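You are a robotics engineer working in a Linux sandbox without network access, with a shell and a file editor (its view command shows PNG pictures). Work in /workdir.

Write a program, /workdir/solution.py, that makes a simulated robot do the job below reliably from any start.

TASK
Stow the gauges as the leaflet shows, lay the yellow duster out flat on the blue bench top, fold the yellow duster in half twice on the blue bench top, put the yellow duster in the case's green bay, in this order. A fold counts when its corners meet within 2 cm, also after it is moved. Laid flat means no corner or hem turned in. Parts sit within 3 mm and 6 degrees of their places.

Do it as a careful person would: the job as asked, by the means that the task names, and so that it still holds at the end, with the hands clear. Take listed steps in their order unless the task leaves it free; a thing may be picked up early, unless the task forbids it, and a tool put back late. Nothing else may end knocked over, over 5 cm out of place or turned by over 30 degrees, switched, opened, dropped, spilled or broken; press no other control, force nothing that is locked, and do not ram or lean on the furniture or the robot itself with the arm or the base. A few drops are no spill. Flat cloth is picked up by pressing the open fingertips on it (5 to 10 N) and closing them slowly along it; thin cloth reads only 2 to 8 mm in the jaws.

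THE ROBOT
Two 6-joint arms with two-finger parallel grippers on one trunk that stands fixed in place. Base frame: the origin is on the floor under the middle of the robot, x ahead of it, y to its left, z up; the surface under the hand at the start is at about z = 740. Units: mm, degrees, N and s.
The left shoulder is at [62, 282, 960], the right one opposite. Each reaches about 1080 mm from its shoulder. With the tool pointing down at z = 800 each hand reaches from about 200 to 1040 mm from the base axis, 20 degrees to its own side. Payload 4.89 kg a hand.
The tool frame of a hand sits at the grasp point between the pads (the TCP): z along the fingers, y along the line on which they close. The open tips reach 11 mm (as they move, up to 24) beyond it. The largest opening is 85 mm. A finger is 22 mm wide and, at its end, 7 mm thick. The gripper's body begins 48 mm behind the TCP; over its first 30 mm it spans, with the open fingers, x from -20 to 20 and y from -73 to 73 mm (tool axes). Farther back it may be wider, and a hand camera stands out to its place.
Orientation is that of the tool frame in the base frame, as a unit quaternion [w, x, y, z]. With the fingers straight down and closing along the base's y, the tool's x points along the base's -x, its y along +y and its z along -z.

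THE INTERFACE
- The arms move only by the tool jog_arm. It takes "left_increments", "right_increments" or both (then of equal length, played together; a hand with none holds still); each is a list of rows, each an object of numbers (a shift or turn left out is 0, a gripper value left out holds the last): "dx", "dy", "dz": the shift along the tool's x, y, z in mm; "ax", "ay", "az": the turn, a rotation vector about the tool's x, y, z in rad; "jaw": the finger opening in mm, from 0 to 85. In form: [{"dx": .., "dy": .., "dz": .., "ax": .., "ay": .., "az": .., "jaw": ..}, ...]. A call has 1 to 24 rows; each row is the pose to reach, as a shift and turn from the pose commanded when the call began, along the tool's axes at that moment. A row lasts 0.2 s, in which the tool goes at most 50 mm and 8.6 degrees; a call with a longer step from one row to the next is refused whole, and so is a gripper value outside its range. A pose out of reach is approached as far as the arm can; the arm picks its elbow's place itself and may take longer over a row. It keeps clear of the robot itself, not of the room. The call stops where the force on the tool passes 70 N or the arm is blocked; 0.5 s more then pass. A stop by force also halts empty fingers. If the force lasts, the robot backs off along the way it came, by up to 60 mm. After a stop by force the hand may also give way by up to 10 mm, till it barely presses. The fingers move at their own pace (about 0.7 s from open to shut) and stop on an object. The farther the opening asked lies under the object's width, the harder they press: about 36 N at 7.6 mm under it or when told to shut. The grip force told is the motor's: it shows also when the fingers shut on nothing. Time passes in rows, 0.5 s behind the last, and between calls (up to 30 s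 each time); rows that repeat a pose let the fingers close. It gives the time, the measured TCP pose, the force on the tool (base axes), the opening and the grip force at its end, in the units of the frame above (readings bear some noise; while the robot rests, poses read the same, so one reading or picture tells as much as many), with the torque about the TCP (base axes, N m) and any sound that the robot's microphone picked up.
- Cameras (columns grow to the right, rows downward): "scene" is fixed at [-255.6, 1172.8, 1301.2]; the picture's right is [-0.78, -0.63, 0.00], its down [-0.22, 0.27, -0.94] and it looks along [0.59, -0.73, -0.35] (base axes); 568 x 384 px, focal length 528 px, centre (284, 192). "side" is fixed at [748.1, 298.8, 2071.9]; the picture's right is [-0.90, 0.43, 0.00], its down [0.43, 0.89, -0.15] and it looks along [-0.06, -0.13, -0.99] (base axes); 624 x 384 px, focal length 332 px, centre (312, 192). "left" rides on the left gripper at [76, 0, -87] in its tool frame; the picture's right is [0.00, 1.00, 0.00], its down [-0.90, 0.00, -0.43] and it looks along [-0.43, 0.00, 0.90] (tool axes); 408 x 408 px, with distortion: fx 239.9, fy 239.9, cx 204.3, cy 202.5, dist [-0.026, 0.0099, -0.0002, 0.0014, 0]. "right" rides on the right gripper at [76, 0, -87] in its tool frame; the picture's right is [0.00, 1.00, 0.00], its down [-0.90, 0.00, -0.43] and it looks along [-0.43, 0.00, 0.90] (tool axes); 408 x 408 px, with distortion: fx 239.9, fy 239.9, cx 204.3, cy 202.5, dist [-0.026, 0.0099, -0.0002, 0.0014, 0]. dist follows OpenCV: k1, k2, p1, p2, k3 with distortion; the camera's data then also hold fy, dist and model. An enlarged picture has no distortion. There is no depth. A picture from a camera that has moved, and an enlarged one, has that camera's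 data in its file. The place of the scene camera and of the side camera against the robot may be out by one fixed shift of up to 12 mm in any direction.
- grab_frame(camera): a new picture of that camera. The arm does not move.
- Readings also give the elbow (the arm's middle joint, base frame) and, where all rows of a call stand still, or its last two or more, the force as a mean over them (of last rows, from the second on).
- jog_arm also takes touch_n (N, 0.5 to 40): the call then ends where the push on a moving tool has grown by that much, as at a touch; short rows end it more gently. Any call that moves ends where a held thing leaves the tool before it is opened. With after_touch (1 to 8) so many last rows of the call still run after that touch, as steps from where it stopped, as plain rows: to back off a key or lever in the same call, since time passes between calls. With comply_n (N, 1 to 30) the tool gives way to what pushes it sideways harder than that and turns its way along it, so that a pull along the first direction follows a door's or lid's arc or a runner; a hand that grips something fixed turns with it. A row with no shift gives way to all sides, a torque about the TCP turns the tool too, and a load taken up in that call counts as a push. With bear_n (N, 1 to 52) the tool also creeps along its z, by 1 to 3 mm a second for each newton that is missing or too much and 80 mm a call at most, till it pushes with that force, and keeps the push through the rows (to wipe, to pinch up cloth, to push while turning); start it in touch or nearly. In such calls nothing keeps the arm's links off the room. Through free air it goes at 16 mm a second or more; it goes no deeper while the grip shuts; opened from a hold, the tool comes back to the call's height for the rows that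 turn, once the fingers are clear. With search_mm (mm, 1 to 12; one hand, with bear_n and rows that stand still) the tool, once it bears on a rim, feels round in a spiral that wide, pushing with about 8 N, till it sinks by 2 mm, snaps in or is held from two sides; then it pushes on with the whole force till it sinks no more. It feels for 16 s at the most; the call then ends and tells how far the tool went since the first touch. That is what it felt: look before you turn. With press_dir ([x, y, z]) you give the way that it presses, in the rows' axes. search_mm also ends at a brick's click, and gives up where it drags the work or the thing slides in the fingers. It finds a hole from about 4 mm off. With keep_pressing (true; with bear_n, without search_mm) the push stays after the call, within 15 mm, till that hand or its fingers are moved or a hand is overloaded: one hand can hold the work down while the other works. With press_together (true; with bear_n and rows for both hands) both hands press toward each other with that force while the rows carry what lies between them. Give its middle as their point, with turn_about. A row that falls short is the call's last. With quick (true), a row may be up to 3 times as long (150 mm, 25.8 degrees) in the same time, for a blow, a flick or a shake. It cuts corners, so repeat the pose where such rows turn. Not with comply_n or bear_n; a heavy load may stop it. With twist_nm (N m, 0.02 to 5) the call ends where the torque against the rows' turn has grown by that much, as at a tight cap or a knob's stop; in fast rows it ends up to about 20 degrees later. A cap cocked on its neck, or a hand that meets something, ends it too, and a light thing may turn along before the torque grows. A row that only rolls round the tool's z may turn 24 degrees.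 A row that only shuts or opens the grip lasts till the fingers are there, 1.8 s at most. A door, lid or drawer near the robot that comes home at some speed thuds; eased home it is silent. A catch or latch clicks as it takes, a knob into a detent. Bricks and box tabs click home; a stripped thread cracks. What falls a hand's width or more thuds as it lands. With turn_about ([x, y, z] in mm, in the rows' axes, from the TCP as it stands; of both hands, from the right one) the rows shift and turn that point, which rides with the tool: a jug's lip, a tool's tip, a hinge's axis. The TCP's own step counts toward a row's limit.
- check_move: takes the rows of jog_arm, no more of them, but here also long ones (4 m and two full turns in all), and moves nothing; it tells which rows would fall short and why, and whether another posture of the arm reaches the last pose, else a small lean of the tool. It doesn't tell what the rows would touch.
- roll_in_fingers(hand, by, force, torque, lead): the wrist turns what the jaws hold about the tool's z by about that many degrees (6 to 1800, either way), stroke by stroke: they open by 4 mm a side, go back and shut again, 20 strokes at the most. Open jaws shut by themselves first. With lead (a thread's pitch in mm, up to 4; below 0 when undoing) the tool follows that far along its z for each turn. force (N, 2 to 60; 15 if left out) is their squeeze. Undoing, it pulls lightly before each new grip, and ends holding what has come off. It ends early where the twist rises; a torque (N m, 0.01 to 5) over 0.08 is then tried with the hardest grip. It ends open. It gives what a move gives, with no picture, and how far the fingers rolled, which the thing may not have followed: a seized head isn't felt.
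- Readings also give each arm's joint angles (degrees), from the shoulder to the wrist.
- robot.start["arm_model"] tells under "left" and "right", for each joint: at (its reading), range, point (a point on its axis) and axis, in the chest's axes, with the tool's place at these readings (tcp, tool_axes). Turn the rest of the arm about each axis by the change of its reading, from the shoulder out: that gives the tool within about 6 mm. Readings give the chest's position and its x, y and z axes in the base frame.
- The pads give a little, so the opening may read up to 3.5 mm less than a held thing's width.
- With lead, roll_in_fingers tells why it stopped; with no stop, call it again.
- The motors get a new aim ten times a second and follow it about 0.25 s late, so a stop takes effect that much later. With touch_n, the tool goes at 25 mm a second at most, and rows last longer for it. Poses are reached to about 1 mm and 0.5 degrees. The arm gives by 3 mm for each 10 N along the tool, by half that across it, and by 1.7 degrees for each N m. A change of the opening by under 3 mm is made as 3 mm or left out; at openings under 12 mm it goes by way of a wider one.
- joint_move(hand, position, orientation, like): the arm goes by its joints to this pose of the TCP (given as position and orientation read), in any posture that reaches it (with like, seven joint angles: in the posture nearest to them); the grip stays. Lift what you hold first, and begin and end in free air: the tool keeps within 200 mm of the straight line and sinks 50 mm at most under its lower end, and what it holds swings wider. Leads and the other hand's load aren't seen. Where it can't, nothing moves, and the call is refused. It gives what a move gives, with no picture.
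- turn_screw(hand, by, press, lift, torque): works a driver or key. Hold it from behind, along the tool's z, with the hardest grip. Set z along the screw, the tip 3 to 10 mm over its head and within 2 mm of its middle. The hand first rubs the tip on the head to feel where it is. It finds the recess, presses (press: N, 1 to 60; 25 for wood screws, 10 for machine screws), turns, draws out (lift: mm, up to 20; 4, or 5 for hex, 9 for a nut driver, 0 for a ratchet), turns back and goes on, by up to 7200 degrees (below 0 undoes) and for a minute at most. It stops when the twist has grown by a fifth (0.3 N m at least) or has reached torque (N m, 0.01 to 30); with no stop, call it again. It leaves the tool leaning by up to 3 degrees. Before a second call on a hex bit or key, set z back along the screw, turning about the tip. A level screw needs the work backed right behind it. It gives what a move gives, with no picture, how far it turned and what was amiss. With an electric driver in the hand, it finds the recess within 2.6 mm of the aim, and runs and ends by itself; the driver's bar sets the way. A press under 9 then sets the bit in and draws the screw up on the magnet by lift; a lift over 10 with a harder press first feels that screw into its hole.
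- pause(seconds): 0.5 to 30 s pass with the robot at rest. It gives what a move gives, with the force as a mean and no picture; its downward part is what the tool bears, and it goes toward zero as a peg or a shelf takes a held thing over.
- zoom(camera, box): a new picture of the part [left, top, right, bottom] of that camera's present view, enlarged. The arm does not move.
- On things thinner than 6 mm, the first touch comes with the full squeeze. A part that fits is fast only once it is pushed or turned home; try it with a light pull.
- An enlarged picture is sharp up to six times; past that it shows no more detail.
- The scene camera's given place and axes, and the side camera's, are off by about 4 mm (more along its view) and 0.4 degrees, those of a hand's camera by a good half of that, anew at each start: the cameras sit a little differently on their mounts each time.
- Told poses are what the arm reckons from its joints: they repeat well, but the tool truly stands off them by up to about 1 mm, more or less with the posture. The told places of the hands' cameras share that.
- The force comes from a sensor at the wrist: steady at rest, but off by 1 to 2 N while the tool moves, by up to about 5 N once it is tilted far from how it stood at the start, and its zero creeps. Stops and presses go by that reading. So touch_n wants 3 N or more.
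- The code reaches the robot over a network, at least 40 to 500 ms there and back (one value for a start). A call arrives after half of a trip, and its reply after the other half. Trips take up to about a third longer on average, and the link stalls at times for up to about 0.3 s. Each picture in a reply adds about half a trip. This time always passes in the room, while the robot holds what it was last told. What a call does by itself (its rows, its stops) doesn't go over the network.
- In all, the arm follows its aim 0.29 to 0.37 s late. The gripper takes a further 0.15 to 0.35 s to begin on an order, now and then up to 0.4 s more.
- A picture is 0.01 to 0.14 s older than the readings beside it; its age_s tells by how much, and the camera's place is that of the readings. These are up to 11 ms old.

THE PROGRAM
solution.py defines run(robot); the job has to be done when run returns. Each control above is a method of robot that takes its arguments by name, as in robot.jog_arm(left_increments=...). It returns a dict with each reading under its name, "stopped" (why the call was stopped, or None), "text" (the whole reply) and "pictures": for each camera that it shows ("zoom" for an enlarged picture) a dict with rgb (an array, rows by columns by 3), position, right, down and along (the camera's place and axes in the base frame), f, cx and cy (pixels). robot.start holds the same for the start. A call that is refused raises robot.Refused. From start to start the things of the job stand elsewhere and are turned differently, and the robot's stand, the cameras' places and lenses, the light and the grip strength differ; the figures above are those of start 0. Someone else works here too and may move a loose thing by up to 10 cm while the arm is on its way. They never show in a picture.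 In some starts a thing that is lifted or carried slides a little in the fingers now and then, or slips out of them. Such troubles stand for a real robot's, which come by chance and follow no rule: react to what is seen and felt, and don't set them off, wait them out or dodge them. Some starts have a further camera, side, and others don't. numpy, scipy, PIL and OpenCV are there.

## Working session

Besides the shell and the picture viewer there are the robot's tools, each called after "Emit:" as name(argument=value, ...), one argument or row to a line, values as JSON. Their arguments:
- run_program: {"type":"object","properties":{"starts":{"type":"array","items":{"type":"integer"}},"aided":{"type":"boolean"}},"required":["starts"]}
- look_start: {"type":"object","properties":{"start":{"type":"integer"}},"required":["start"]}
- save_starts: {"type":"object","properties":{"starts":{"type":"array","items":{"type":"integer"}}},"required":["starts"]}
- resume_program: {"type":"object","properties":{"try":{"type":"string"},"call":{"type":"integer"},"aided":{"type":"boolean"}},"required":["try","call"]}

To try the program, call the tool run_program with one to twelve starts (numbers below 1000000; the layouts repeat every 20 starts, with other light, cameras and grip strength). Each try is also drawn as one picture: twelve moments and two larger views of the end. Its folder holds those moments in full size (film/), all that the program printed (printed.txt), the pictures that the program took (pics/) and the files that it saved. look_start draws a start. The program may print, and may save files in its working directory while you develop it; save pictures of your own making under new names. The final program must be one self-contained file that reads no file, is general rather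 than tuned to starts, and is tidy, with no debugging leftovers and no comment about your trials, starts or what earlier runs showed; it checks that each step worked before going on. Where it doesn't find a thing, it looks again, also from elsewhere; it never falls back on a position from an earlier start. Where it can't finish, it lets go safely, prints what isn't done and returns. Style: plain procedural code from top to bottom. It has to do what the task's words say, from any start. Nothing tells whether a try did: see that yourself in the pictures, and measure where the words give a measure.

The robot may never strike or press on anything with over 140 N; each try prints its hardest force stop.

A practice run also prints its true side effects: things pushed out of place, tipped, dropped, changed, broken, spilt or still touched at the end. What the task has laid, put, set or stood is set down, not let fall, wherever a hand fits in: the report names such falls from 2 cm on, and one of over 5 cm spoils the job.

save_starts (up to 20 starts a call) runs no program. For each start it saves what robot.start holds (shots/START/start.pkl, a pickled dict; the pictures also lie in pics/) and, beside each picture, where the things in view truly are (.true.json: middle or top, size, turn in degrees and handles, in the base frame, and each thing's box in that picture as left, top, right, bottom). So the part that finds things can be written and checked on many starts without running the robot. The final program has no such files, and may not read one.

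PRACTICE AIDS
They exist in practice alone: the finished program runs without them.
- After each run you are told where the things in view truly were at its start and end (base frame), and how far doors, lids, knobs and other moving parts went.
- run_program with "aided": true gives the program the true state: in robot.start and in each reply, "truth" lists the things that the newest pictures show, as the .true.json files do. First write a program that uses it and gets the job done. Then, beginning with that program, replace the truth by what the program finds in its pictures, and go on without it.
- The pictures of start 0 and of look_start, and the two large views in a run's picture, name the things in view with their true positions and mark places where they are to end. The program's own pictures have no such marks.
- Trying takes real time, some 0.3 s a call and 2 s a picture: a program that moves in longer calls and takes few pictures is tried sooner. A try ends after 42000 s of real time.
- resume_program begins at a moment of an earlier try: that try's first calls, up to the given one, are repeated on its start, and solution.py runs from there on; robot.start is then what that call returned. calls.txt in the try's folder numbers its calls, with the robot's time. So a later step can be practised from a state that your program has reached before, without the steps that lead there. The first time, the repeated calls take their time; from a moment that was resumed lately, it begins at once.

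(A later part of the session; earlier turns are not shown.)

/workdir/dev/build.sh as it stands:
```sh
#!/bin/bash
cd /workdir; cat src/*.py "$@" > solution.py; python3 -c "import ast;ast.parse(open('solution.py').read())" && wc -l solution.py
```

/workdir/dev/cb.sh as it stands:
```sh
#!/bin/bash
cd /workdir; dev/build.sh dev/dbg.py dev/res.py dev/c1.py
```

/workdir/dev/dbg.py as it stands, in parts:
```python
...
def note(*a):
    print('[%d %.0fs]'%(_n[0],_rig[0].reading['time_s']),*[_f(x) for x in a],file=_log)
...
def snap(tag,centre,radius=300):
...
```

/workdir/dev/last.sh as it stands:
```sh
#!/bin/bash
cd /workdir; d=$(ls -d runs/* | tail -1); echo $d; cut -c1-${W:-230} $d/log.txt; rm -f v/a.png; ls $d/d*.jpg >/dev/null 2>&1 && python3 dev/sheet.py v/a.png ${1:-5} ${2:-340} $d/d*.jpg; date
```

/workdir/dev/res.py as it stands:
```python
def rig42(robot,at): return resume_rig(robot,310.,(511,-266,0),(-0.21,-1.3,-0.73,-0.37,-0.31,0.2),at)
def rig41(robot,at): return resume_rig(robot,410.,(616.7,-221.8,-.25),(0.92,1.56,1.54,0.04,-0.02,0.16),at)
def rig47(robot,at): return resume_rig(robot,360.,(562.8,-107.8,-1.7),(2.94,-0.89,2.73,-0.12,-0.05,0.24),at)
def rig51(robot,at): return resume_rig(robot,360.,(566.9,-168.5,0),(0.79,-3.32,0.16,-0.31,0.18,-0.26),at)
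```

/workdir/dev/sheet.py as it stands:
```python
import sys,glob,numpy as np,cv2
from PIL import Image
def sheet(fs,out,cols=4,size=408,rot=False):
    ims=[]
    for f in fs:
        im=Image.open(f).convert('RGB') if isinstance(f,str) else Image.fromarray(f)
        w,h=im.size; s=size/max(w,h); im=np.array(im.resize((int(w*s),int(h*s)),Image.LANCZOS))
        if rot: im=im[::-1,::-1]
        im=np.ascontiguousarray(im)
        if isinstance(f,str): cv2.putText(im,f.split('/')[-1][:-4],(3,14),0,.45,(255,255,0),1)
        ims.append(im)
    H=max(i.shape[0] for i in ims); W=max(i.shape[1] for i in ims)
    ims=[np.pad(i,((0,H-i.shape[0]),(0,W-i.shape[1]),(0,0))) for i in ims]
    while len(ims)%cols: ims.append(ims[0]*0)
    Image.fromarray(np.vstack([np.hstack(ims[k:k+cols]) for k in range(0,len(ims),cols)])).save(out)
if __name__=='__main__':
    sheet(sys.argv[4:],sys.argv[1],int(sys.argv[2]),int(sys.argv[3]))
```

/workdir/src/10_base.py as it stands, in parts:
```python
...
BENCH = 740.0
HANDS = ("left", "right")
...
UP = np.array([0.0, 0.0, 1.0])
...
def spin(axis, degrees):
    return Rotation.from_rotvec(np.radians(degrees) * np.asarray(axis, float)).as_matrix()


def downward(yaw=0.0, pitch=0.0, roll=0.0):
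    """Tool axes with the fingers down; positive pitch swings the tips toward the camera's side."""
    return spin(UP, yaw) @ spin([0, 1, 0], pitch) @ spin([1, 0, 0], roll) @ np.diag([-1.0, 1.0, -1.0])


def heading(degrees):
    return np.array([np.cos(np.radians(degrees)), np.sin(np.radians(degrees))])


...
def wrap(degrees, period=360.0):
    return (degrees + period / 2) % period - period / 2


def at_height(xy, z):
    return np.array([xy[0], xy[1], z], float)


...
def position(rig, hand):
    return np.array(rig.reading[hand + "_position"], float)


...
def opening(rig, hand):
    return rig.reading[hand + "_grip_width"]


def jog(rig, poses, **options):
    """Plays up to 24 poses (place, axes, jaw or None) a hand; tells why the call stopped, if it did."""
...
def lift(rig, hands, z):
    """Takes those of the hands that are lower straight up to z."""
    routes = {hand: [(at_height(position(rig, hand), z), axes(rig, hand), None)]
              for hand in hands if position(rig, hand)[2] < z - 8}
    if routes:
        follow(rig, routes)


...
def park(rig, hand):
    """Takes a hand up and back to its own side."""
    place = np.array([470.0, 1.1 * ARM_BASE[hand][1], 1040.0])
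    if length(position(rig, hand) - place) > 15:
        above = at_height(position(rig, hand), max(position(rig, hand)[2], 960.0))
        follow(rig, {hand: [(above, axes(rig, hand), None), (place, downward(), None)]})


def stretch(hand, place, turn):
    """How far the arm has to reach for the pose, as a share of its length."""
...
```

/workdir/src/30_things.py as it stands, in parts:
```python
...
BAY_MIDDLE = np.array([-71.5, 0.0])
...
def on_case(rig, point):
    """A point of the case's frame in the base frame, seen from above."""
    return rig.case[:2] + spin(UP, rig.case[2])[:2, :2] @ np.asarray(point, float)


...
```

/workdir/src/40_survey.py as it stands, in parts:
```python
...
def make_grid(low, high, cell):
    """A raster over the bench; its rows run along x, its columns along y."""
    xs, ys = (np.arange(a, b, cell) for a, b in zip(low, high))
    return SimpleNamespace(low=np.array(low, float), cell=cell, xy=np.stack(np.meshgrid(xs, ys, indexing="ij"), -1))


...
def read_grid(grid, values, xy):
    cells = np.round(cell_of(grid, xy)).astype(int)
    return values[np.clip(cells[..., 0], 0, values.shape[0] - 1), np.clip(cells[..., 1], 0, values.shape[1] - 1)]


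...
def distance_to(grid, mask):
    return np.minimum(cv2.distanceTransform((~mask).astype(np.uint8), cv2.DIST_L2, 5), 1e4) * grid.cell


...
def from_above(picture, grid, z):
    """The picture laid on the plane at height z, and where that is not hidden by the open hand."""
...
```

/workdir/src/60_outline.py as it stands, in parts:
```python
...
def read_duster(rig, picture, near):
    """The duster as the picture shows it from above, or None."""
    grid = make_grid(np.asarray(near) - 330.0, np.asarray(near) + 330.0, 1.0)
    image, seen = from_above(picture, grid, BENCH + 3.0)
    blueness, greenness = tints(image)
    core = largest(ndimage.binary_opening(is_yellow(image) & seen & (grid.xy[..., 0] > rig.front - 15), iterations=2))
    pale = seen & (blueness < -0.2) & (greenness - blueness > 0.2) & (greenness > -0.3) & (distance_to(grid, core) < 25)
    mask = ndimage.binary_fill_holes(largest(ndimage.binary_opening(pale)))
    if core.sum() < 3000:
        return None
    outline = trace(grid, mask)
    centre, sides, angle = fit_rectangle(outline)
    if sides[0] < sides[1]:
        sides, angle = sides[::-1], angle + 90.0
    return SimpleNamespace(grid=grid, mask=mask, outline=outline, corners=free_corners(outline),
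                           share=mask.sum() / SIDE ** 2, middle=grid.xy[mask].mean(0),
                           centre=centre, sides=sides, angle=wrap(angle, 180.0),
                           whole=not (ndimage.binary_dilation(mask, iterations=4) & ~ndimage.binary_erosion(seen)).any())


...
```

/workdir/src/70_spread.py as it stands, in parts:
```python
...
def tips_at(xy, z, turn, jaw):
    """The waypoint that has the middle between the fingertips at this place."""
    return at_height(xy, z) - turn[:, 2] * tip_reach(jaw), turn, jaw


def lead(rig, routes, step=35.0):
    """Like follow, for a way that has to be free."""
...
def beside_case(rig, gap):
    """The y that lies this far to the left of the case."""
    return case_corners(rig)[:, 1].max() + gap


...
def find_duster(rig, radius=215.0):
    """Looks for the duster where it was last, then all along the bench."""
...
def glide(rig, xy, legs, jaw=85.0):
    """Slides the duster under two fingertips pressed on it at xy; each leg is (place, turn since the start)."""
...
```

View /workdir/v/a.png

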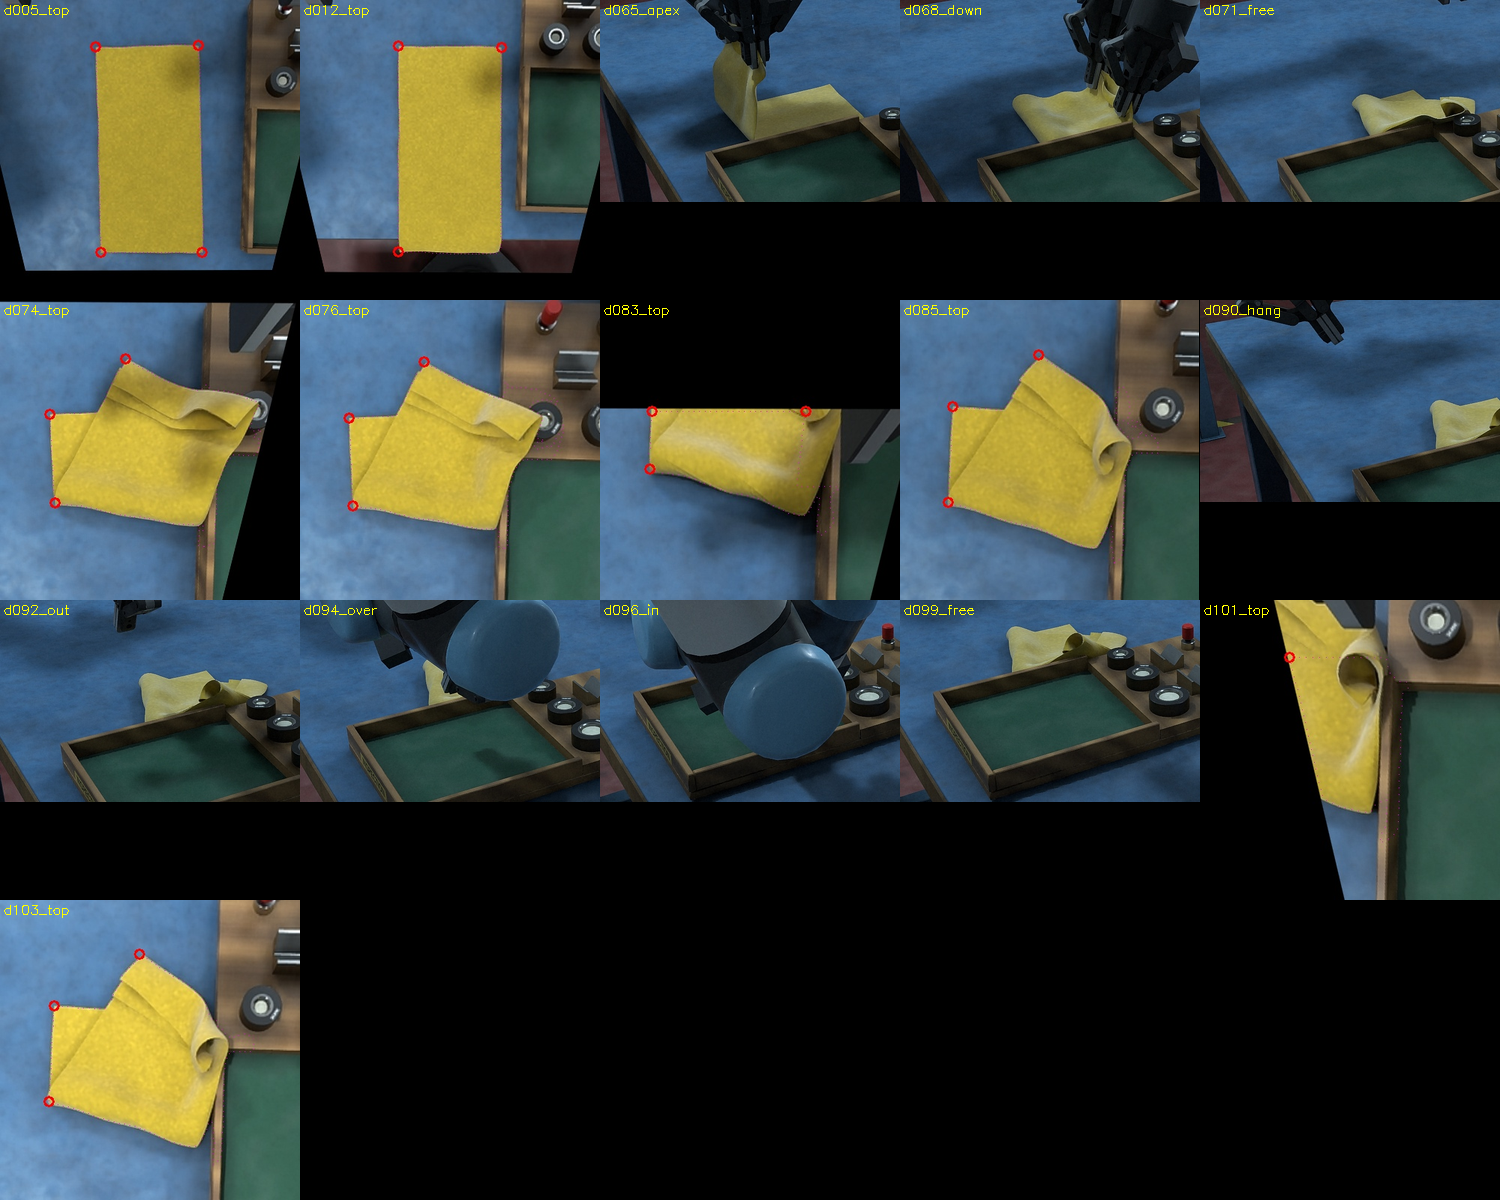

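```bash
cd /workdir
cat > src/80_fold.py <<'E'
# ---------------------------------------------------------------- folding the duster and putting it away
# A hold gives each hand its place to the left of the hold's middle and its axes; the jaws close along x.
# Positive tilt leans the wrists toward +x; yaw turns the whole hold about the vertical.

OVERHANG = 30.0
GRIP_GAP = 7.0
GRIP_TILT = -34.0


def two_hands(half):
    lean = 8.0 if half < 70 else 0.0
    return {"left": (half, downward(-90.0, -lean)), "right": (-half, downward(90.0, -lean))}


def station(hold, xy, z, tilt=0.0, jaw=0.0, yaw=0.0, apart=0.0):
    return {hand: tips_at(xy + np.sign(offset) * max(abs(offset), apart) * heading(yaw + 90.0), z,
                          spin(UP, yaw) @ spin([0, 1, 0], tilt) @ turn, jaw)
            for hand, (offset, turn) in hold.items()}


def by_hand(stations):
    return {hand: [each[hand] for each in stations] for hand in stations[0]}


def holding(rig, hold):
    note("holding", *[opening(rig, hand) for hand in hold])
    return all(opening(rig, hand) > 1.2 for hand in hold)


def release(rig, hold, xy, z, tilt, yaw=0.0):
    """Opens the jaws with the lower finger kept still, and draws that finger out from under the cloth."""
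    back = np.sign(tilt) * heading(yaw)
    sin, cos = np.sin(np.radians(abs(tilt))), np.cos(np.radians(tilt))

    def at(jaw, drawn, lean=tilt):
        return station(hold, xy + (drawn * sin - jaw / 2 * cos) * back, z + drawn * cos + jaw / 2 * sin, lean, jaw, yaw)

    jog(rig, by_hand([at(jaw, 0.0) for jaw in (8, 14, 20, 26, 32, 32, 32, 32)]))
    lead(rig, by_hand([at(32.0, 30.0), station(hold, xy + 25.0 * back, z + 75.0, tilt / 3, 32.0, yaw)]), 12.0)
    lead(rig, by_hand([station(hold, xy, 940.0, 0.0, 32.0, yaw, apart=140.0)]))


def fold_in_half(rig, duster):
    """Pinches up the flat duster's middle line, so that both halves hang, and lays them down together."""
    yaw, centre = wrap(duster.angle, 90.0), duster.centre
    width = np.ptp(duster.outline @ heading(yaw + 90.0))
    hold, span = two_hands(width / 2 - 16.0), 52.0
    lift(rig, HANDS, 960.0)
    lead(rig, by_hand([station(hold, centre, z, 0.0, span, yaw) for z in (920.0, 760.0)]))
    down = station(hold, centre, BENCH + 6.0, 0.0, span, yaw)
    lead(rig, by_hand([down]), 5.0)
    jog(rig, by_hand([down] * 6), bear_n=8.0)
    jaws = np.r_[np.arange(span, 0.0, -4.0), 0.0, 0.0, 0.0]
    jog(rig, {hand: [(position(rig, hand), down[hand][1], jaw) for jaw in jaws] for hand in HANDS}, bear_n=8.0)
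    lead(rig, by_hand([station(hold, centre, BENCH + 22.0, yaw=yaw)] * 3), 10.0)
    if not holding(rig, hold):
        lead(rig, by_hand([station(hold, centre, z, 0.0, span, yaw) for z in (755.0, 755.0, 755.0, 755.0, 940.0)]), 15.0)
        return
    crease = np.array([rig.front + 150.0, beside_case(rig, width / 2 + 32.0)])
    while stretch("right", *station(hold, crease + [8.0, 0.0], 790.0, 40.0)["right"][:2]) > 0.975:
        crease[0] -= 3.0
    edge = np.array([rig.front, crease[1]])
    lead(rig, by_hand([station(hold, centre, 925.0, yaw=yaw)] + [
        station(hold, edge + [x, 0.0], z, tilt) for x, z, tilt in ((-55, 925, 10), (-55, 845, 20), (0, 830, 35), (60, 800, 40))
    ] + [station(hold, crease - [35.0, 0.0], 772.0, 40.0), station(hold, crease, 756.0, 40.0)]), 16.0)
    release(rig, hold, crease, 756.0, 40.0)
    rig.duster_at = crease - [55.0, 0.0]


def measure_front(rig, duster):
    """Finds the bench's front edge to either side of the duster."""
    grid = make_grid((rig.front - 15.0, duster.centre[1] - 160.0), (rig.front + 15.0, duster.centre[1] + 160.0), 0.5)
    image, seen = from_above(duster.picture, grid, BENCH)
    bare = (seen & (read_grid(duster.grid, distance_to(duster.grid, duster.mask), grid.xy) > 10)).all(0)
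    if bare.sum() > 40:
        blue = np.median(image[:, bare, 2].astype(float) - image[:, bare, 0], axis=1)
        rig.front = float(grid.xy[ndimage.gaussian_filter1d(blue, 2.0, order=1).argmax(), 0, 0])
    note("front", rig.front, bare.sum())


def overhang(rig, duster, period, radius):
    """Slides the folded duster till its near end juts out over the bench's edge; gives it as it then lies, or None."""
    y = max(beside_case(rig, 98.0), -20.0)
    for attempt in range(4):
        way = wrap(duster.angle, period)
        along = duster.outline @ heading(way)
        jut = rig.front - duster.outline[:, 0].min()
        if attempt and abs(way) < 2.5 and -7 < jut - OVERHANG < 4 and abs(duster.centre[1] - y) < 8:
            return duster
        xy = duster.centre + (along.min() + 90.0 - duster.centre @ heading(way)) * heading(way)
        legs = [(np.array([rig.front - OVERHANG + 90.0, y]), -way)]
        if abs(way) > 10:
            xy = duster.centre
            legs = [(np.array([rig.front + 170.0, y + 90.0]), -way),
                    (np.array([rig.front - OVERHANG + np.ptp(along) / 2, y]), -way)]
        glide(rig, xy, legs)
        rig.duster_at = np.array([rig.front - OVERHANG + np.ptp(along) / 2, y])
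        duster = find_duster(rig, radius)
        measure_front(rig, duster)
    return None


def clamp_end(rig, hold, y):
    """Takes the end that juts over the bench's edge by its two faces; tells whether all the hands have it."""
    edge = np.array([rig.front - GRIP_GAP, y])

    def closing(jaw):
        return station(hold, edge, BENCH + 7.0 - min(jaw, 55.0) / 2 * np.sin(np.radians(-GRIP_TILT)), GRIP_TILT, jaw)

    lift(rig, HANDS, 960.0)
    lead(rig, by_hand([station(hold, edge + [x, 0.0], z, tilt, 85.0, apart=apart) for x, z, tilt, apart in
                       ((70, 950, 0, 140), (45, 880, -15, 0), (-6, 800, GRIP_TILT, 0), (-6, 745, GRIP_TILT, 0))]))
    lead(rig, by_hand([closing(85.0)]), 6.0)
    jog(rig, by_hand([closing(jaw) for jaw in np.r_[np.arange(85.0, 0.0, -6.0), np.zeros(6)]]))
    note("clamped", *[rig.reading[hand + "_ft_force"] for hand in hold])
    lead(rig, by_hand([station(hold, edge + [5.0, 0.0], BENCH + 25.0, GRIP_TILT)] * 3), 8.0)
    if holding(rig, hold):
        return True
    release(rig, hold, edge + [5.0, 0.0], BENCH + 20.0, GRIP_TILT)
    return False


def fold_again(rig, strip):
    """Carries the strip's overhanging end over to its far end."""
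    hold = two_hands(48.0)
    y = strip.centre[1]
    near, far = np.percentile(strip.outline[:, 0], [6.0, 94.0])
    if not clamp_end(rig, hold, y):
        return
    start = np.array([rig.front - GRIP_GAP, y])
    end = np.array([far - (start[0] - near) - 6.0, y + (far - near) / 2 * np.sin(np.radians(wrap(strip.angle, 180.0)))])
    lead(rig, by_hand([station(hold, start + share * (end - start), z, tilt) for share, z, tilt in
                       ((0.08, 790, -30), (0.27, 825, -18), (0.5, 840, 0), (0.73, 820, 13), (0.92, 780, 23), (1.0, 756, 25))]), 12.0)
    snap("down", at_height(end, 770), 130)
    release(rig, hold, end, 756.0, 25.0)
    rig.duster_at = np.array([far - 72.0, y])


def lay_in_bay(rig, packet):
    """Takes the folded duster by its overhanging crease, and draws it over the case's wall into the bay."""
    hold = {"right": (0.0, downward(-90.0))}
    bay, yaw = on_case(rig, BAY_MIDDLE), rig.case[2] + 90.0
    park(rig, "left")
    if not clamp_end(rig, hold, packet.centre[1]):
        return
    edge = np.array([rig.front, packet.centre[1]])
    lead(rig, by_hand([station(hold, edge + [x, 0.0], z, tilt) for x, z, tilt in ((10, 800, -32), (60, 900, -25))] + [
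        station(hold, bay + 160.0 * heading(yaw), 900.0, -20.0, yaw=yaw)]), 16.0)
    snap("hang", at_height(bay + [0, 150], 830), 130)
    lead(rig, by_hand([station(hold, bay + offset * heading(yaw), z, tilt, yaw=yaw) for offset, z, tilt in
                       ((145, 870, -25), (90, 848, -35), (30, 824, -40))]), 11.0)
    snap("over", at_height(bay + [0, 50], 800), 130)
    lead(rig, by_hand([station(hold, bay + offset * heading(yaw), z, tilt, yaw=yaw) for offset, z, tilt in
                       ((-20, 796, -40), (-48, 768, -38))]), 11.0)
    snap("in", at_height(bay, 780), 130)
    release(rig, hold, bay - 48.0 * heading(yaw), 768.0, -38.0, yaw)
    rig.duster_at = bay


E
python3 - <<'E'
s=open('/workdir/src/60_outline.py').read()
s=s.replace("return SimpleNamespace(grid=grid, mask=mask,","return SimpleNamespace(picture=picture, grid=grid, mask=mask,")
open('/workdir/src/60_outline.py','w').write(s)
E
cat > dev/c1.py <<'E'
def run(robot):
    rig=rig47(robot,(458,173)); rig.front=363.
    d=find_duster(rig,170)
    d=overhang(rig,d,180.,170.)
    fold_again(rig,d)
    d=find_duster(rig,130)
    d=overhang(rig,d,90.,130.)
    lay_in_bay(rig,d)
    d=find_duster(rig,130)
E
dev/cb.sh
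```

```text
1346 solution.py
```

Emit:
resume_program(
  try="045_start47",
  call=284,
  aided=true,
)

```text
start 47: the program ran to its end; ended at 720 s after 55 calls; force stops 0; side effects: none; picture: runs/049_start47/film.png
truly, at the start (base frame, mm): small setting ring middle [747.0, -319.0, 748.0], turned -34.0 degrees; small master plug middle [623.0, 27.0, 762.0], turned 44.0 degrees; middle setting ring middle [523.0, -291.0, 748.0], turned 146.0 degrees; middle master plug middle [775.0, -108.0, 762.0], turned 130.0 degrees; large setting ring middle [755.0, -400.0, 748.0], turned 124.0 degrees; large master plug middle [577.0, 229.0, 762.0], turned 86.0 degrees; small vee block middle [460.0, 34.0, 755.0], turned 128.0 degrees; small vee block middle [664.0, 265.0, 755.0], turned -129.0 degrees; cylinder square middle [640.0, 184.0, 763.0], turned -170.0 degrees; yellow duster middle [537.0, 424.0, 759.0], its own corners [[580.0, 470.0, 741.0], [623.0, 381.0, 753.0], [520.0, 304.0, 741.0], [494.0, 476.0, 741.0]], 33% lying open; blue bench top top [700.0, 90.0, 740.0], turned -90.0 degrees; case's green bay top [493.0, -120.0, 750.0], turned -90.0 degrees; wooden case middle [565.0, -120.0, 757.0], turned -90.0 degrees; leaflet middle [913.0, -78.0, 873.0], turned -92.0 degrees
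truly, at the end (base frame, mm): small setting ring middle [614.0, -43.0, 770.0], turned -34.0 degrees; small master plug middle [709.0, -48.0, 772.0], turned 43.0 degrees; middle setting ring middle [612.0, -103.0, 770.0], turned 144.0 degrees; middle master plug middle [707.0, -110.0, 772.0], turned 133.0 degrees; large setting ring middle [610.0, -169.0, 770.0], turned 124.0 degrees; large master plug middle [706.0, -172.0, 772.0], turned 85.0 degrees; small vee block middle [662.0, -74.0, 765.0], turned -91.0 degrees; small vee block middle [661.0, -142.0, 765.0], turned -92.0 degrees; cylinder square middle [659.0, -187.0, 773.0], turned -172.0 degrees; yellow duster middle [482.0, -117.0, 754.0], its own corners [[421.0, -53.0, 752.0], [419.0, -58.0, 751.0], [401.0, -59.0, 753.0], [402.0, -53.0, 751.0]], 28% lying open; blue bench top top [700.0, 90.0, 740.0], turned -90.0 degrees; case's green bay top [489.0, -104.0, 750.0], turned -92.0 degrees; wooden case middle [560.0, -106.0, 757.0], turned -92.0 degrees
```

```bash
cd /workdir && dev/last.sh 5 300 | grep -v "glide.*None"
```

```text
runs/049_start47
[5 605s] duster [458.7 173.7] [288. 145.] 89.43 share 0.51 whole 4  0.53 [[389,318,744],[388,316,741],[387,29,741],[389,30,743]]
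[13 621s] duster [478.3  97.2] [289. 144.] 0.13 share 0.51 whole 4  0.53 [[620,169,745],[618,170,741],[334,168,738],[335,167,740]]
[13 621s] front 354.0 310
[20 633s] duster [472.1  94.2] [285. 144.] -0.03 share 0.5 whole 3  0.51 [[612,165,745],[610,166,741],[328,166,728],[327,165,733]]
[20 633s] front 354.0 310
[23 650s] clamped [0.7, -1.0, -0.2] [0.8, 2.4, -1.0]
[24 652s] holding 10.5 7.8
[27 659s] TRUTH down {'centre': [547.0, 98.0, 747.0], 'top_z': 783.0, 'own_corners': [[602.0, 166.0, 745.0], [600.0, 167.0, 741.0], [583.0, 165.0, 756.0], [600.0, 157.0, 783.0]], 'lies_open': 0.24}
[33 673s] duster [540.1  93.8] [151. 127.] -90.0 share 0.23 whole 3  0.24 [[602,167,744],[600,167,741],[566,166,750],[575,163,773]]
[40 685s] duster [389.3  97.4] [151. 128.] 88.75 share 0.23 whole 3  0.25 [[453,167,745],[451,168,741],[408,167,749],[416,163,761]]
[40 685s] front 353.0 255
[43 697s] clamped [2.8, 2.0, 10.9]
[44 699s] holding 3.1
[46 704s] TRUTH hang {'centre': [489.0, 53.0, 856.0], 'top_z': 936.0, 'own_corners': [[437.0, 32.0, 790.0], [432.0, 27.0, 794.0], [413.0, 49.0, 805.0], [414.0, 43.0, 793.0]], 'lies_open': 0.1}
[48 709s] TRUTH over {'centre': [483.0, -61.0, 789.0], 'top_z': 853.0, 'own_corners': [[419.0, -26.0, 754.0], [417.0, -32.0, 751.0], [400.0, -39.0, 763.0], [400.0, -29.0, 753.0]], 'lies_open': 0.17}
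[50 712s] TRUTH in {'centre': [483.0, -115.0, 760.0], 'top_z': 802.0, 'own_corners': [[421.0, -53.0, 752.0], [419.0, -58.0, 751.0], [400.0, -62.0, 753.0], [402.0, -54.0, 751.0]], 'lies_open': 0.26}
[55 720s] duster [ 491.  -121.2] [207. 183.] -0.94 share 0.35 whole 1  0.28 [[421,-53,752],[419,-58,751],[401,-59,753],[402,-53,751]]
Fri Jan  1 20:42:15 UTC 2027
```

View /workdir/v/a.png

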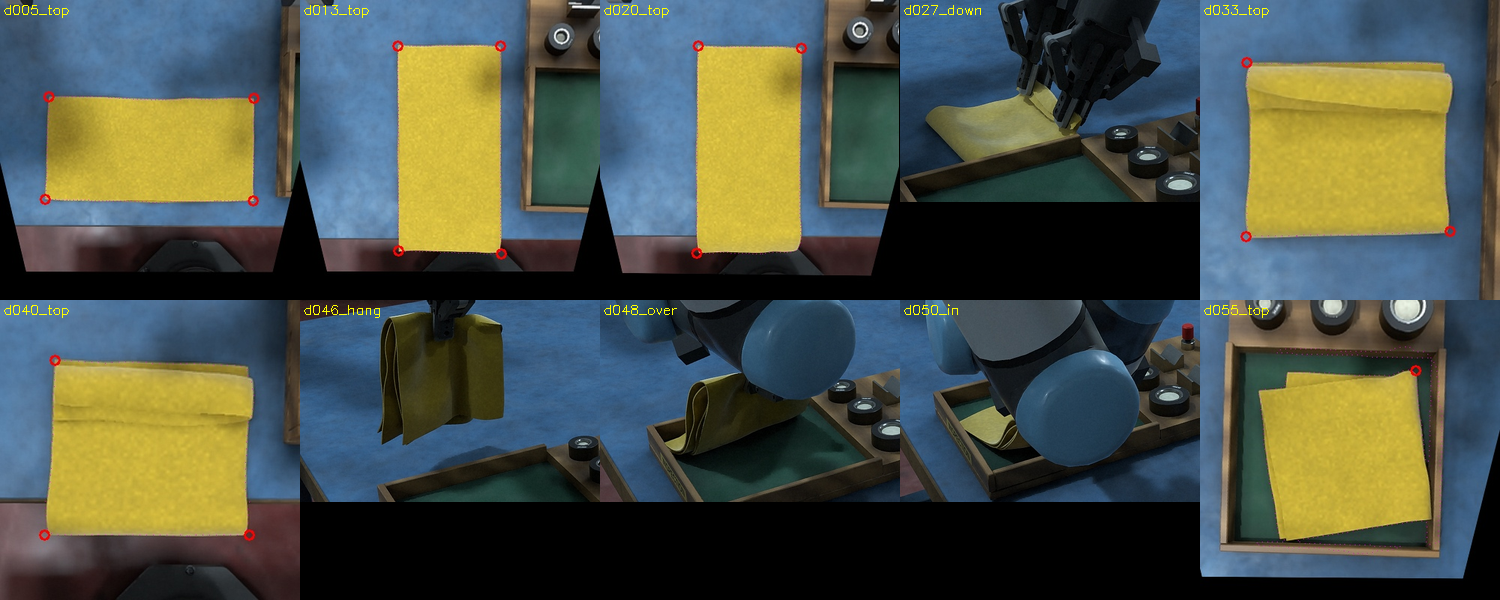

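```bash
cd /workdir
python3 - <<'E'
s=open('src/80_fold.py').read()
a=s.index("def release("); b=s.index("def fold_in_half")
s=s[:a]+'''def release(rig, hold, xy, z, tilt, yaw=0.0, sweep=42.0):
    """Opens the jaws and draws them off the way they lean, so that the upper finger strokes the end down."""
    away = np.sign(tilt) * heading(yaw)
    rise = np.sin(np.radians(abs(tilt))) / 2
    jog(rig, by_hand([station(hold, xy, z + jaw * rise, tilt, jaw, yaw) for jaw in (8, 14, 20, 26, 32, 32, 32, 32)]))
    lead(rig, by_hand([station(hold, xy + sweep * away, z + 32.0 * rise + 30.0 - sweep / 2, tilt * (1 - sweep / 120), 32.0, yaw),
                       station(hold, xy + (sweep + 10.0) * away, z + 80.0, tilt / 4, 32.0, yaw)]), 10.0)
    lead(rig, by_hand([station(hold, xy, 940.0, 0.0, 32.0, yaw, apart=140.0)]))


'''+s[b:]
s=s.replace("OVERHANG = 30.0\nGRIP_GAP = 7.0","OVERHANG = 22.0\nGRIP_GAP = 3.0")
s=s.replace("-7 < jut - OVERHANG < 4","-4 < jut - OVERHANG < 3")
s=s.replace("(-48, 768, -38)","(-44, 768, -38)").replace("release(rig, hold, bay - 48.0 * heading(yaw), 768.0, -38.0, yaw)","release(rig, hold, bay - 44.0 * heading(yaw), 768.0, -38.0, yaw, sweep=16.0)")
s=s.replace("release(rig, hold, edge + [5.0, 0.0], BENCH + 20.0, GRIP_TILT)","release(rig, hold, edge + [5.0, 0.0], BENCH + 20.0, GRIP_TILT, sweep=10.0)")
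open('src/80_fold.py','w').write(s)
E
sed -i 's/rig.front=363./rig.front=355./' dev/c1.py; dev/cb.sh
```

```text
1343 solution.py
```

Emit:
resume_program(
  try="045_start47",
  call=284,
  aided=true,
)

```text
start 47: the program ran to its end; ended at 706 s after 48 calls; force stops 0; side effects: none; picture: runs/050_start47/film.png
truly, at the start (base frame, mm): small setting ring middle [747.0, -319.0, 748.0], turned -34.0 degrees; small master plug middle [623.0, 27.0, 762.0], turned 44.0 degrees; middle setting ring middle [523.0, -291.0, 748.0], turned 146.0 degrees; middle master plug middle [775.0, -108.0, 762.0], turned 130.0 degrees; large setting ring middle [755.0, -400.0, 748.0], turned 124.0 degrees; large master plug middle [577.0, 229.0, 762.0], turned 86.0 degrees; small vee block middle [460.0, 34.0, 755.0], turned 128.0 degrees; small vee block middle [664.0, 265.0, 755.0], turned -129.0 degrees; cylinder square middle [640.0, 184.0, 763.0], turned -170.0 degrees; yellow duster middle [537.0, 424.0, 759.0], its own corners [[580.0, 470.0, 741.0], [623.0, 381.0, 753.0], [520.0, 304.0, 741.0], [494.0, 476.0, 741.0]], 33% lying open; blue bench top top [700.0, 90.0, 740.0], turned -90.0 degrees; case's green bay top [493.0, -120.0, 750.0], turned -90.0 degrees; wooden case middle [565.0, -120.0, 757.0], turned -90.0 degrees; leaflet middle [913.0, -78.0, 873.0], turned -92.0 degrees
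truly, at the end (base frame, mm): small setting ring middle [614.0, -43.0, 770.0], turned -34.0 degrees; small master plug middle [709.0, -48.0, 772.0], turned 43.0 degrees; middle setting ring middle [612.0, -103.0, 770.0], turned 144.0 degrees; middle master plug middle [707.0, -110.0, 772.0], turned 133.0 degrees; large setting ring middle [610.0, -169.0, 770.0], turned 124.0 degrees; large master plug middle [706.0, -172.0, 772.0], turned 85.0 degrees; small vee block middle [662.0, -74.0, 765.0], turned -91.0 degrees; small vee block middle [661.0, -142.0, 765.0], turned -92.0 degrees; cylinder square middle [659.0, -187.0, 773.0], turned -172.0 degrees; yellow duster middle [486.0, -108.0, 754.0], its own corners [[426.0, -33.0, 753.0], [428.0, -36.0, 751.0], [402.0, -59.0, 751.0], [422.0, -33.0, 756.0]], 29% lying open; blue bench top top [700.0, 90.0, 740.0], turned -90.0 degrees; case's green bay top [489.0, -104.0, 750.0], turned -92.0 degrees; wooden case middle [560.0, -106.0, 757.0], turned -92.0 degrees
```

```bash
cd /workdir && dev/last.sh 5 300 | grep -v "glide.*None"
```

```text
runs/050_start47
[5 605s] duster [458.7 173.5] [288. 145.] 89.44 share 0.51 whole 4  0.53 [[389,318,744],[388,316,741],[387,29,741],[389,30,743]]
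[13 621s] duster [478.5  97.2] [289. 144.] -0.0 share 0.51 whole 4  0.53 [[620,169,745],[618,169,741],[335,169,739],[336,167,741]]
[13 621s] front 353.5 310
[16 634s] clamped [0.6, -0.4, 0.3] [0.4, 2.2, -1.4]
[17 636s] holding 2.5 2.5
[20 643s] TRUTH down {'centre': [558.0, 102.0, 746.0], 'top_z': 771.0, 'own_corners': [[627.0, 167.0, 746.0], [625.0, 168.0, 741.0], [608.0, 168.0, 769.0], [609.0, 166.0, 771.0]], 'lies_open': 0.27}
[26 659s] duster [553.6  98.8] [147. 147.] -0.9 share 0.26 whole 4  0.27 [[624,168,744],[622,169,741],[621,168,746],[627,167,745]]
[33 670s] duster [405.2  94.1] [148. 148.] -90.0 share 0.26 whole 4  0.27 [[474,165,744],[473,166,741],[471,165,745],[477,163,745]]
[33 670s] front 353.5 238
[36 682s] clamped [1.2, 1.8, -0.3]
[37 684s] holding 8.4
[39 690s] TRUTH hang {'centre': [496.0, 52.0, 847.0], 'top_z': 925.0, 'own_corners': [[447.0, 57.0, 770.0], [457.0, 46.0, 769.0], [442.0, 47.0, 789.0], [444.0, 60.0, 771.0]], 'lies_open': 0.1}
[41 694s] TRUTH over {'centre': [490.0, -39.0, 794.0], 'top_z': 847.0, 'own_corners': [[428.0, 22.0, 757.0], [431.0, 20.0, 756.0], [406.0, -1.0, 771.0], [425.0, 24.0, 761.0]], 'lies_open': 0.22}
[43 697s] TRUTH in {'centre': [486.0, -105.0, 758.0], 'top_z': 791.0, 'own_corners': [[426.0, -33.0, 753.0], [427.0, -36.0, 751.0], [402.0, -59.0, 751.0], [422.0, -33.0, 756.0]], 'lies_open': 0.26}
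[48 706s] duster [ 487.1 -110.6] [172. 161.] -1.3 share 0.3 whole 2  0.29 [[426,-33,753],[428,-36,751],[402,-59,751],[422,-33,756]]
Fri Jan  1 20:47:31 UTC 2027
```

View /workdir/v/a.png

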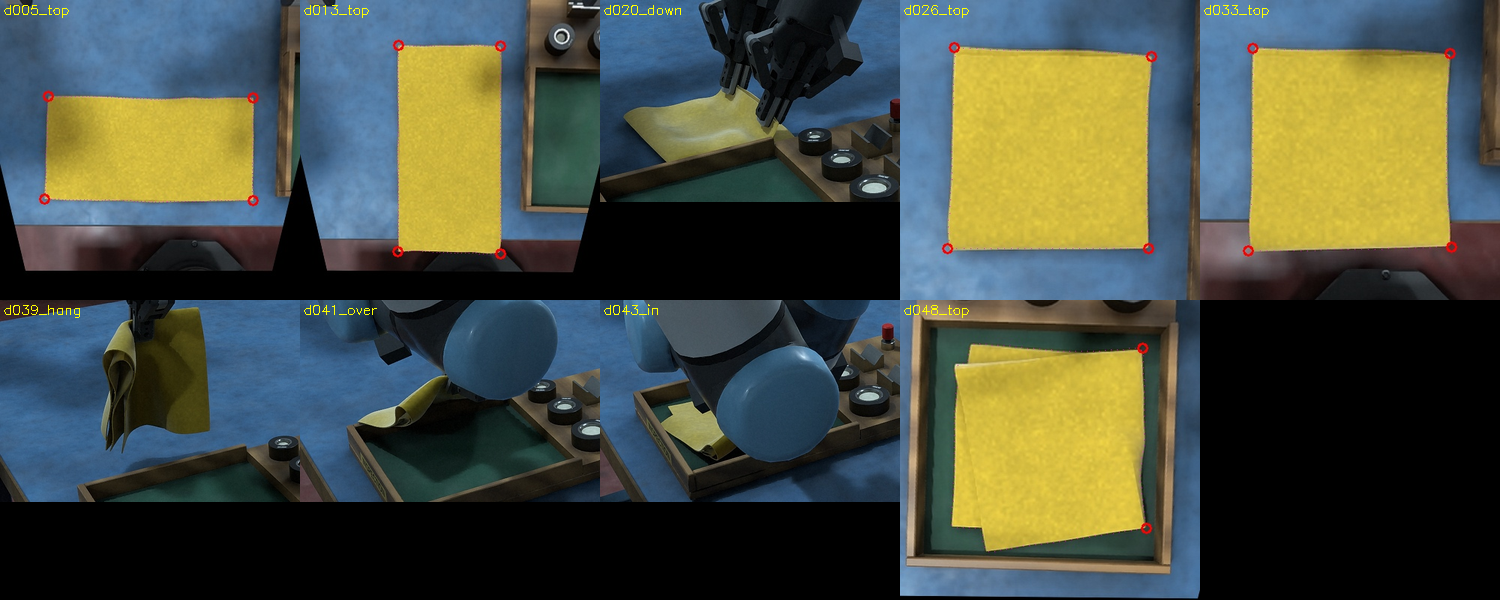

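```bash
cd /workdir
python3 - <<'E'
s=open('src/80_fold.py').read()
a=s.index("def overhang("); b=s.index("def clamp_end")
s=s[:a]+'''def overhang(rig, duster, forward, radius):
    """Turns the folded duster's bearing forward to +x and slides its near end over the bench's edge.

    Gives the duster as it then lies, or None."""
    y = max(beside_case(rig, 98.0), -20.0)
    for attempt in range(4):
        way = wrap(duster.angle, 90.0) + (0.0 if attempt else forward)
        along = (duster.outline - duster.centre) @ heading(way)
        jut = rig.front - np.percentile(duster.outline[:, 0], 6.0)
        if attempt and abs(way) < 2.5 and abs(jut - OVERHANG) < 3.5 and abs(duster.centre[1] - y) < 8:
            return duster
        half = -np.percentile(along, 6.0)
        rig.duster_at = np.array([rig.front - OVERHANG + half, y])
        clear = np.array([rig.front + 170.0, y + 85.0])
        legs = [(clear, 0.0), (clear, -way)] if abs(way) > 10 else []
        glide(rig, duster.centre, legs + [(rig.duster_at, -way)])
        duster = find_duster(rig, radius)
        measure_front(rig, duster)
    return None


'''+s[b:]
s=s.replace("OVERHANG = 22.0","OVERHANG = 21.0")
a=s.index("def lay_in_bay(")
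s=s[:a]+'''def lay_in_bay(rig, packet):
    """Takes the folded duster beside its four corners, and draws it over the case's wall into the bay."""
    hold, aside = {"right": (0.0, downward(-90.0))}, 24.0
    yaw = rig.case[2] + 90.0
    end = on_case(rig, BAY_MIDDLE + [aside, -46.0])
    edge = np.array([rig.front, packet.centre[1] - aside])
    park(rig, "left")
    if not clamp_end(rig, hold, edge[1]):
        return
    lead(rig, by_hand([station(hold, edge + [x, 0.0], z, tilt) for x, z, tilt in ((10, 800, -34), (60, 895, -30))] + [
        station(hold, end + 205.0 * heading(yaw), 895.0, -30.0, yaw=yaw)]), 16.0)
    snap("hang", at_height(end + [0, 200], 830), 130)
    lead(rig, by_hand([station(hold, end + offset * heading(yaw), z, tilt, yaw=yaw) for offset, z, tilt in
                       ((190, 870, -32), (135, 848, -38), (75, 824, -42))]), 11.0)
    snap("over", at_height(end + [0, 100], 800), 130)
    lead(rig, by_hand([station(hold, end + offset * heading(yaw), z, tilt, yaw=yaw) for offset, z, tilt in
                       ((26, 796, -42), (0, 768, -40))]), 11.0)
    release(rig, hold, end, 768.0, -40.0, yaw, sweep=16.0)
    rig.duster_at = on_case(rig, BAY_MIDDLE)


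'''
open('src/80_fold.py','w').write(s)
E
cat > dev/c1.py <<'E'
def run(robot):
    rig=rig47(robot,(553,99)); rig.front=353.5
    d=find_duster(rig,130)
    d=overhang(rig,d,180.,130.)
    lay_in_bay(rig,d)
    d=find_duster(rig,130)
E
dev/cb.sh
```

```text
1339 solution.py
```

Emit:
resume_program(
  try="050_start47",
  call=309,
  aided=true,
)

```text
start 47: the program ran to its end; ended at 734 s after 36 calls; force stops 0; side effects: none; picture: runs/051_start47/film.png
truly, at the start (base frame, mm): small setting ring middle [747.0, -319.0, 748.0], turned -34.0 degrees; small master plug middle [623.0, 27.0, 762.0], turned 44.0 degrees; middle setting ring middle [523.0, -291.0, 748.0], turned 146.0 degrees; middle master plug middle [775.0, -108.0, 762.0], turned 130.0 degrees; large setting ring middle [755.0, -400.0, 748.0], turned 124.0 degrees; large master plug middle [577.0, 229.0, 762.0], turned 86.0 degrees; small vee block middle [460.0, 34.0, 755.0], turned 128.0 degrees; small vee block middle [664.0, 265.0, 755.0], turned -129.0 degrees; cylinder square middle [640.0, 184.0, 763.0], turned -170.0 degrees; yellow duster middle [537.0, 424.0, 759.0], its own corners [[580.0, 470.0, 741.0], [623.0, 381.0, 753.0], [520.0, 304.0, 741.0], [494.0, 476.0, 741.0]], 33% lying open; blue bench top top [700.0, 90.0, 740.0], turned -90.0 degrees; case's green bay top [493.0, -120.0, 750.0], turned -90.0 degrees; wooden case middle [565.0, -120.0, 757.0], turned -90.0 degrees; leaflet middle [913.0, -78.0, 873.0], turned -92.0 degrees
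truly, at the end (base frame, mm): small setting ring middle [614.0, -43.0, 770.0], turned -34.0 degrees; small master plug middle [709.0, -48.0, 772.0], turned 43.0 degrees; middle setting ring middle [612.0, -103.0, 770.0], turned 144.0 degrees; middle master plug middle [707.0, -110.0, 772.0], turned 133.0 degrees; large setting ring middle [610.0, -169.0, 770.0], turned 124.0 degrees; large master plug middle [706.0, -172.0, 772.0], turned 85.0 degrees; small vee block middle [662.0, -74.0, 765.0], turned -91.0 degrees; small vee block middle [661.0, -142.0, 765.0], turned -92.0 degrees; cylinder square middle [659.0, -187.0, 773.0], turned -172.0 degrees; yellow duster middle [496.0, -112.0, 754.0], its own corners [[559.0, -183.0, 753.0], [562.0, -179.0, 751.0], [557.0, -184.0, 756.0], [556.0, -186.0, 754.0]], 27% lying open; blue bench top top [700.0, 90.0, 740.0], turned -90.0 degrees; case's green bay top [489.0, -104.0, 750.0], turned -92.0 degrees; wooden case middle [560.0, -106.0, 757.0], turned -92.0 degrees
```

```bash
cd /workdir && dev/last.sh 5 300 | grep -v "glide.*None"
```

```text
runs/051_start47
[5 660s] duster [553.1  99. ] [148. 146.] -0.94 share 0.26 whole 4  0.27 [[624,168,744],[622,169,741],[621,168,746],[627,167,745]]
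[15 685s] duster [422.4  95.5] [149. 146.] 0.63 share 0.26 whole 4  0.26 [[351,23,744],[353,22,741],[354,23,745],[348,25,745]]
[15 685s] front 353.5 248
[22 694s] duster [408.1  95.1] [150. 146.] -0.87 share 0.26 whole 4  0.27 [[335,25,744],[337,24,741],[338,25,745],[332,27,745]]
[22 694s] front 353.5 244
[25 711s] clamped [0.9, 1.8, -0.2]
[26 713s] holding 4.0
[28 718s] TRUTH hang {'centre': [504.0, 57.0, 849.0], 'top_z': 921.0, 'own_corners': [[564.0, 37.0, 915.0], [566.0, 37.0, 911.0], [562.0, 38.0, 921.0], [560.0, 36.0, 919.0]], 'lies_open': 0.11}
[30 722s] TRUTH over {'centre': [500.0, -42.0, 795.0], 'top_z': 845.0, 'own_corners': [[559.0, -99.0, 837.0], [561.0, -99.0, 829.0], [558.0, -97.0, 845.0], [556.0, -98.0, 843.0]], 'lies_open': 0.22}
[36 734s] duster [ 497.8 -108.7] [157. 156.] -3.87 share 0.29 whole 4  0.27 [[559,-183,753],[562,-179,751],[557,-184,756],[556,-186,754]]
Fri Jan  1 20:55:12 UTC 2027
```

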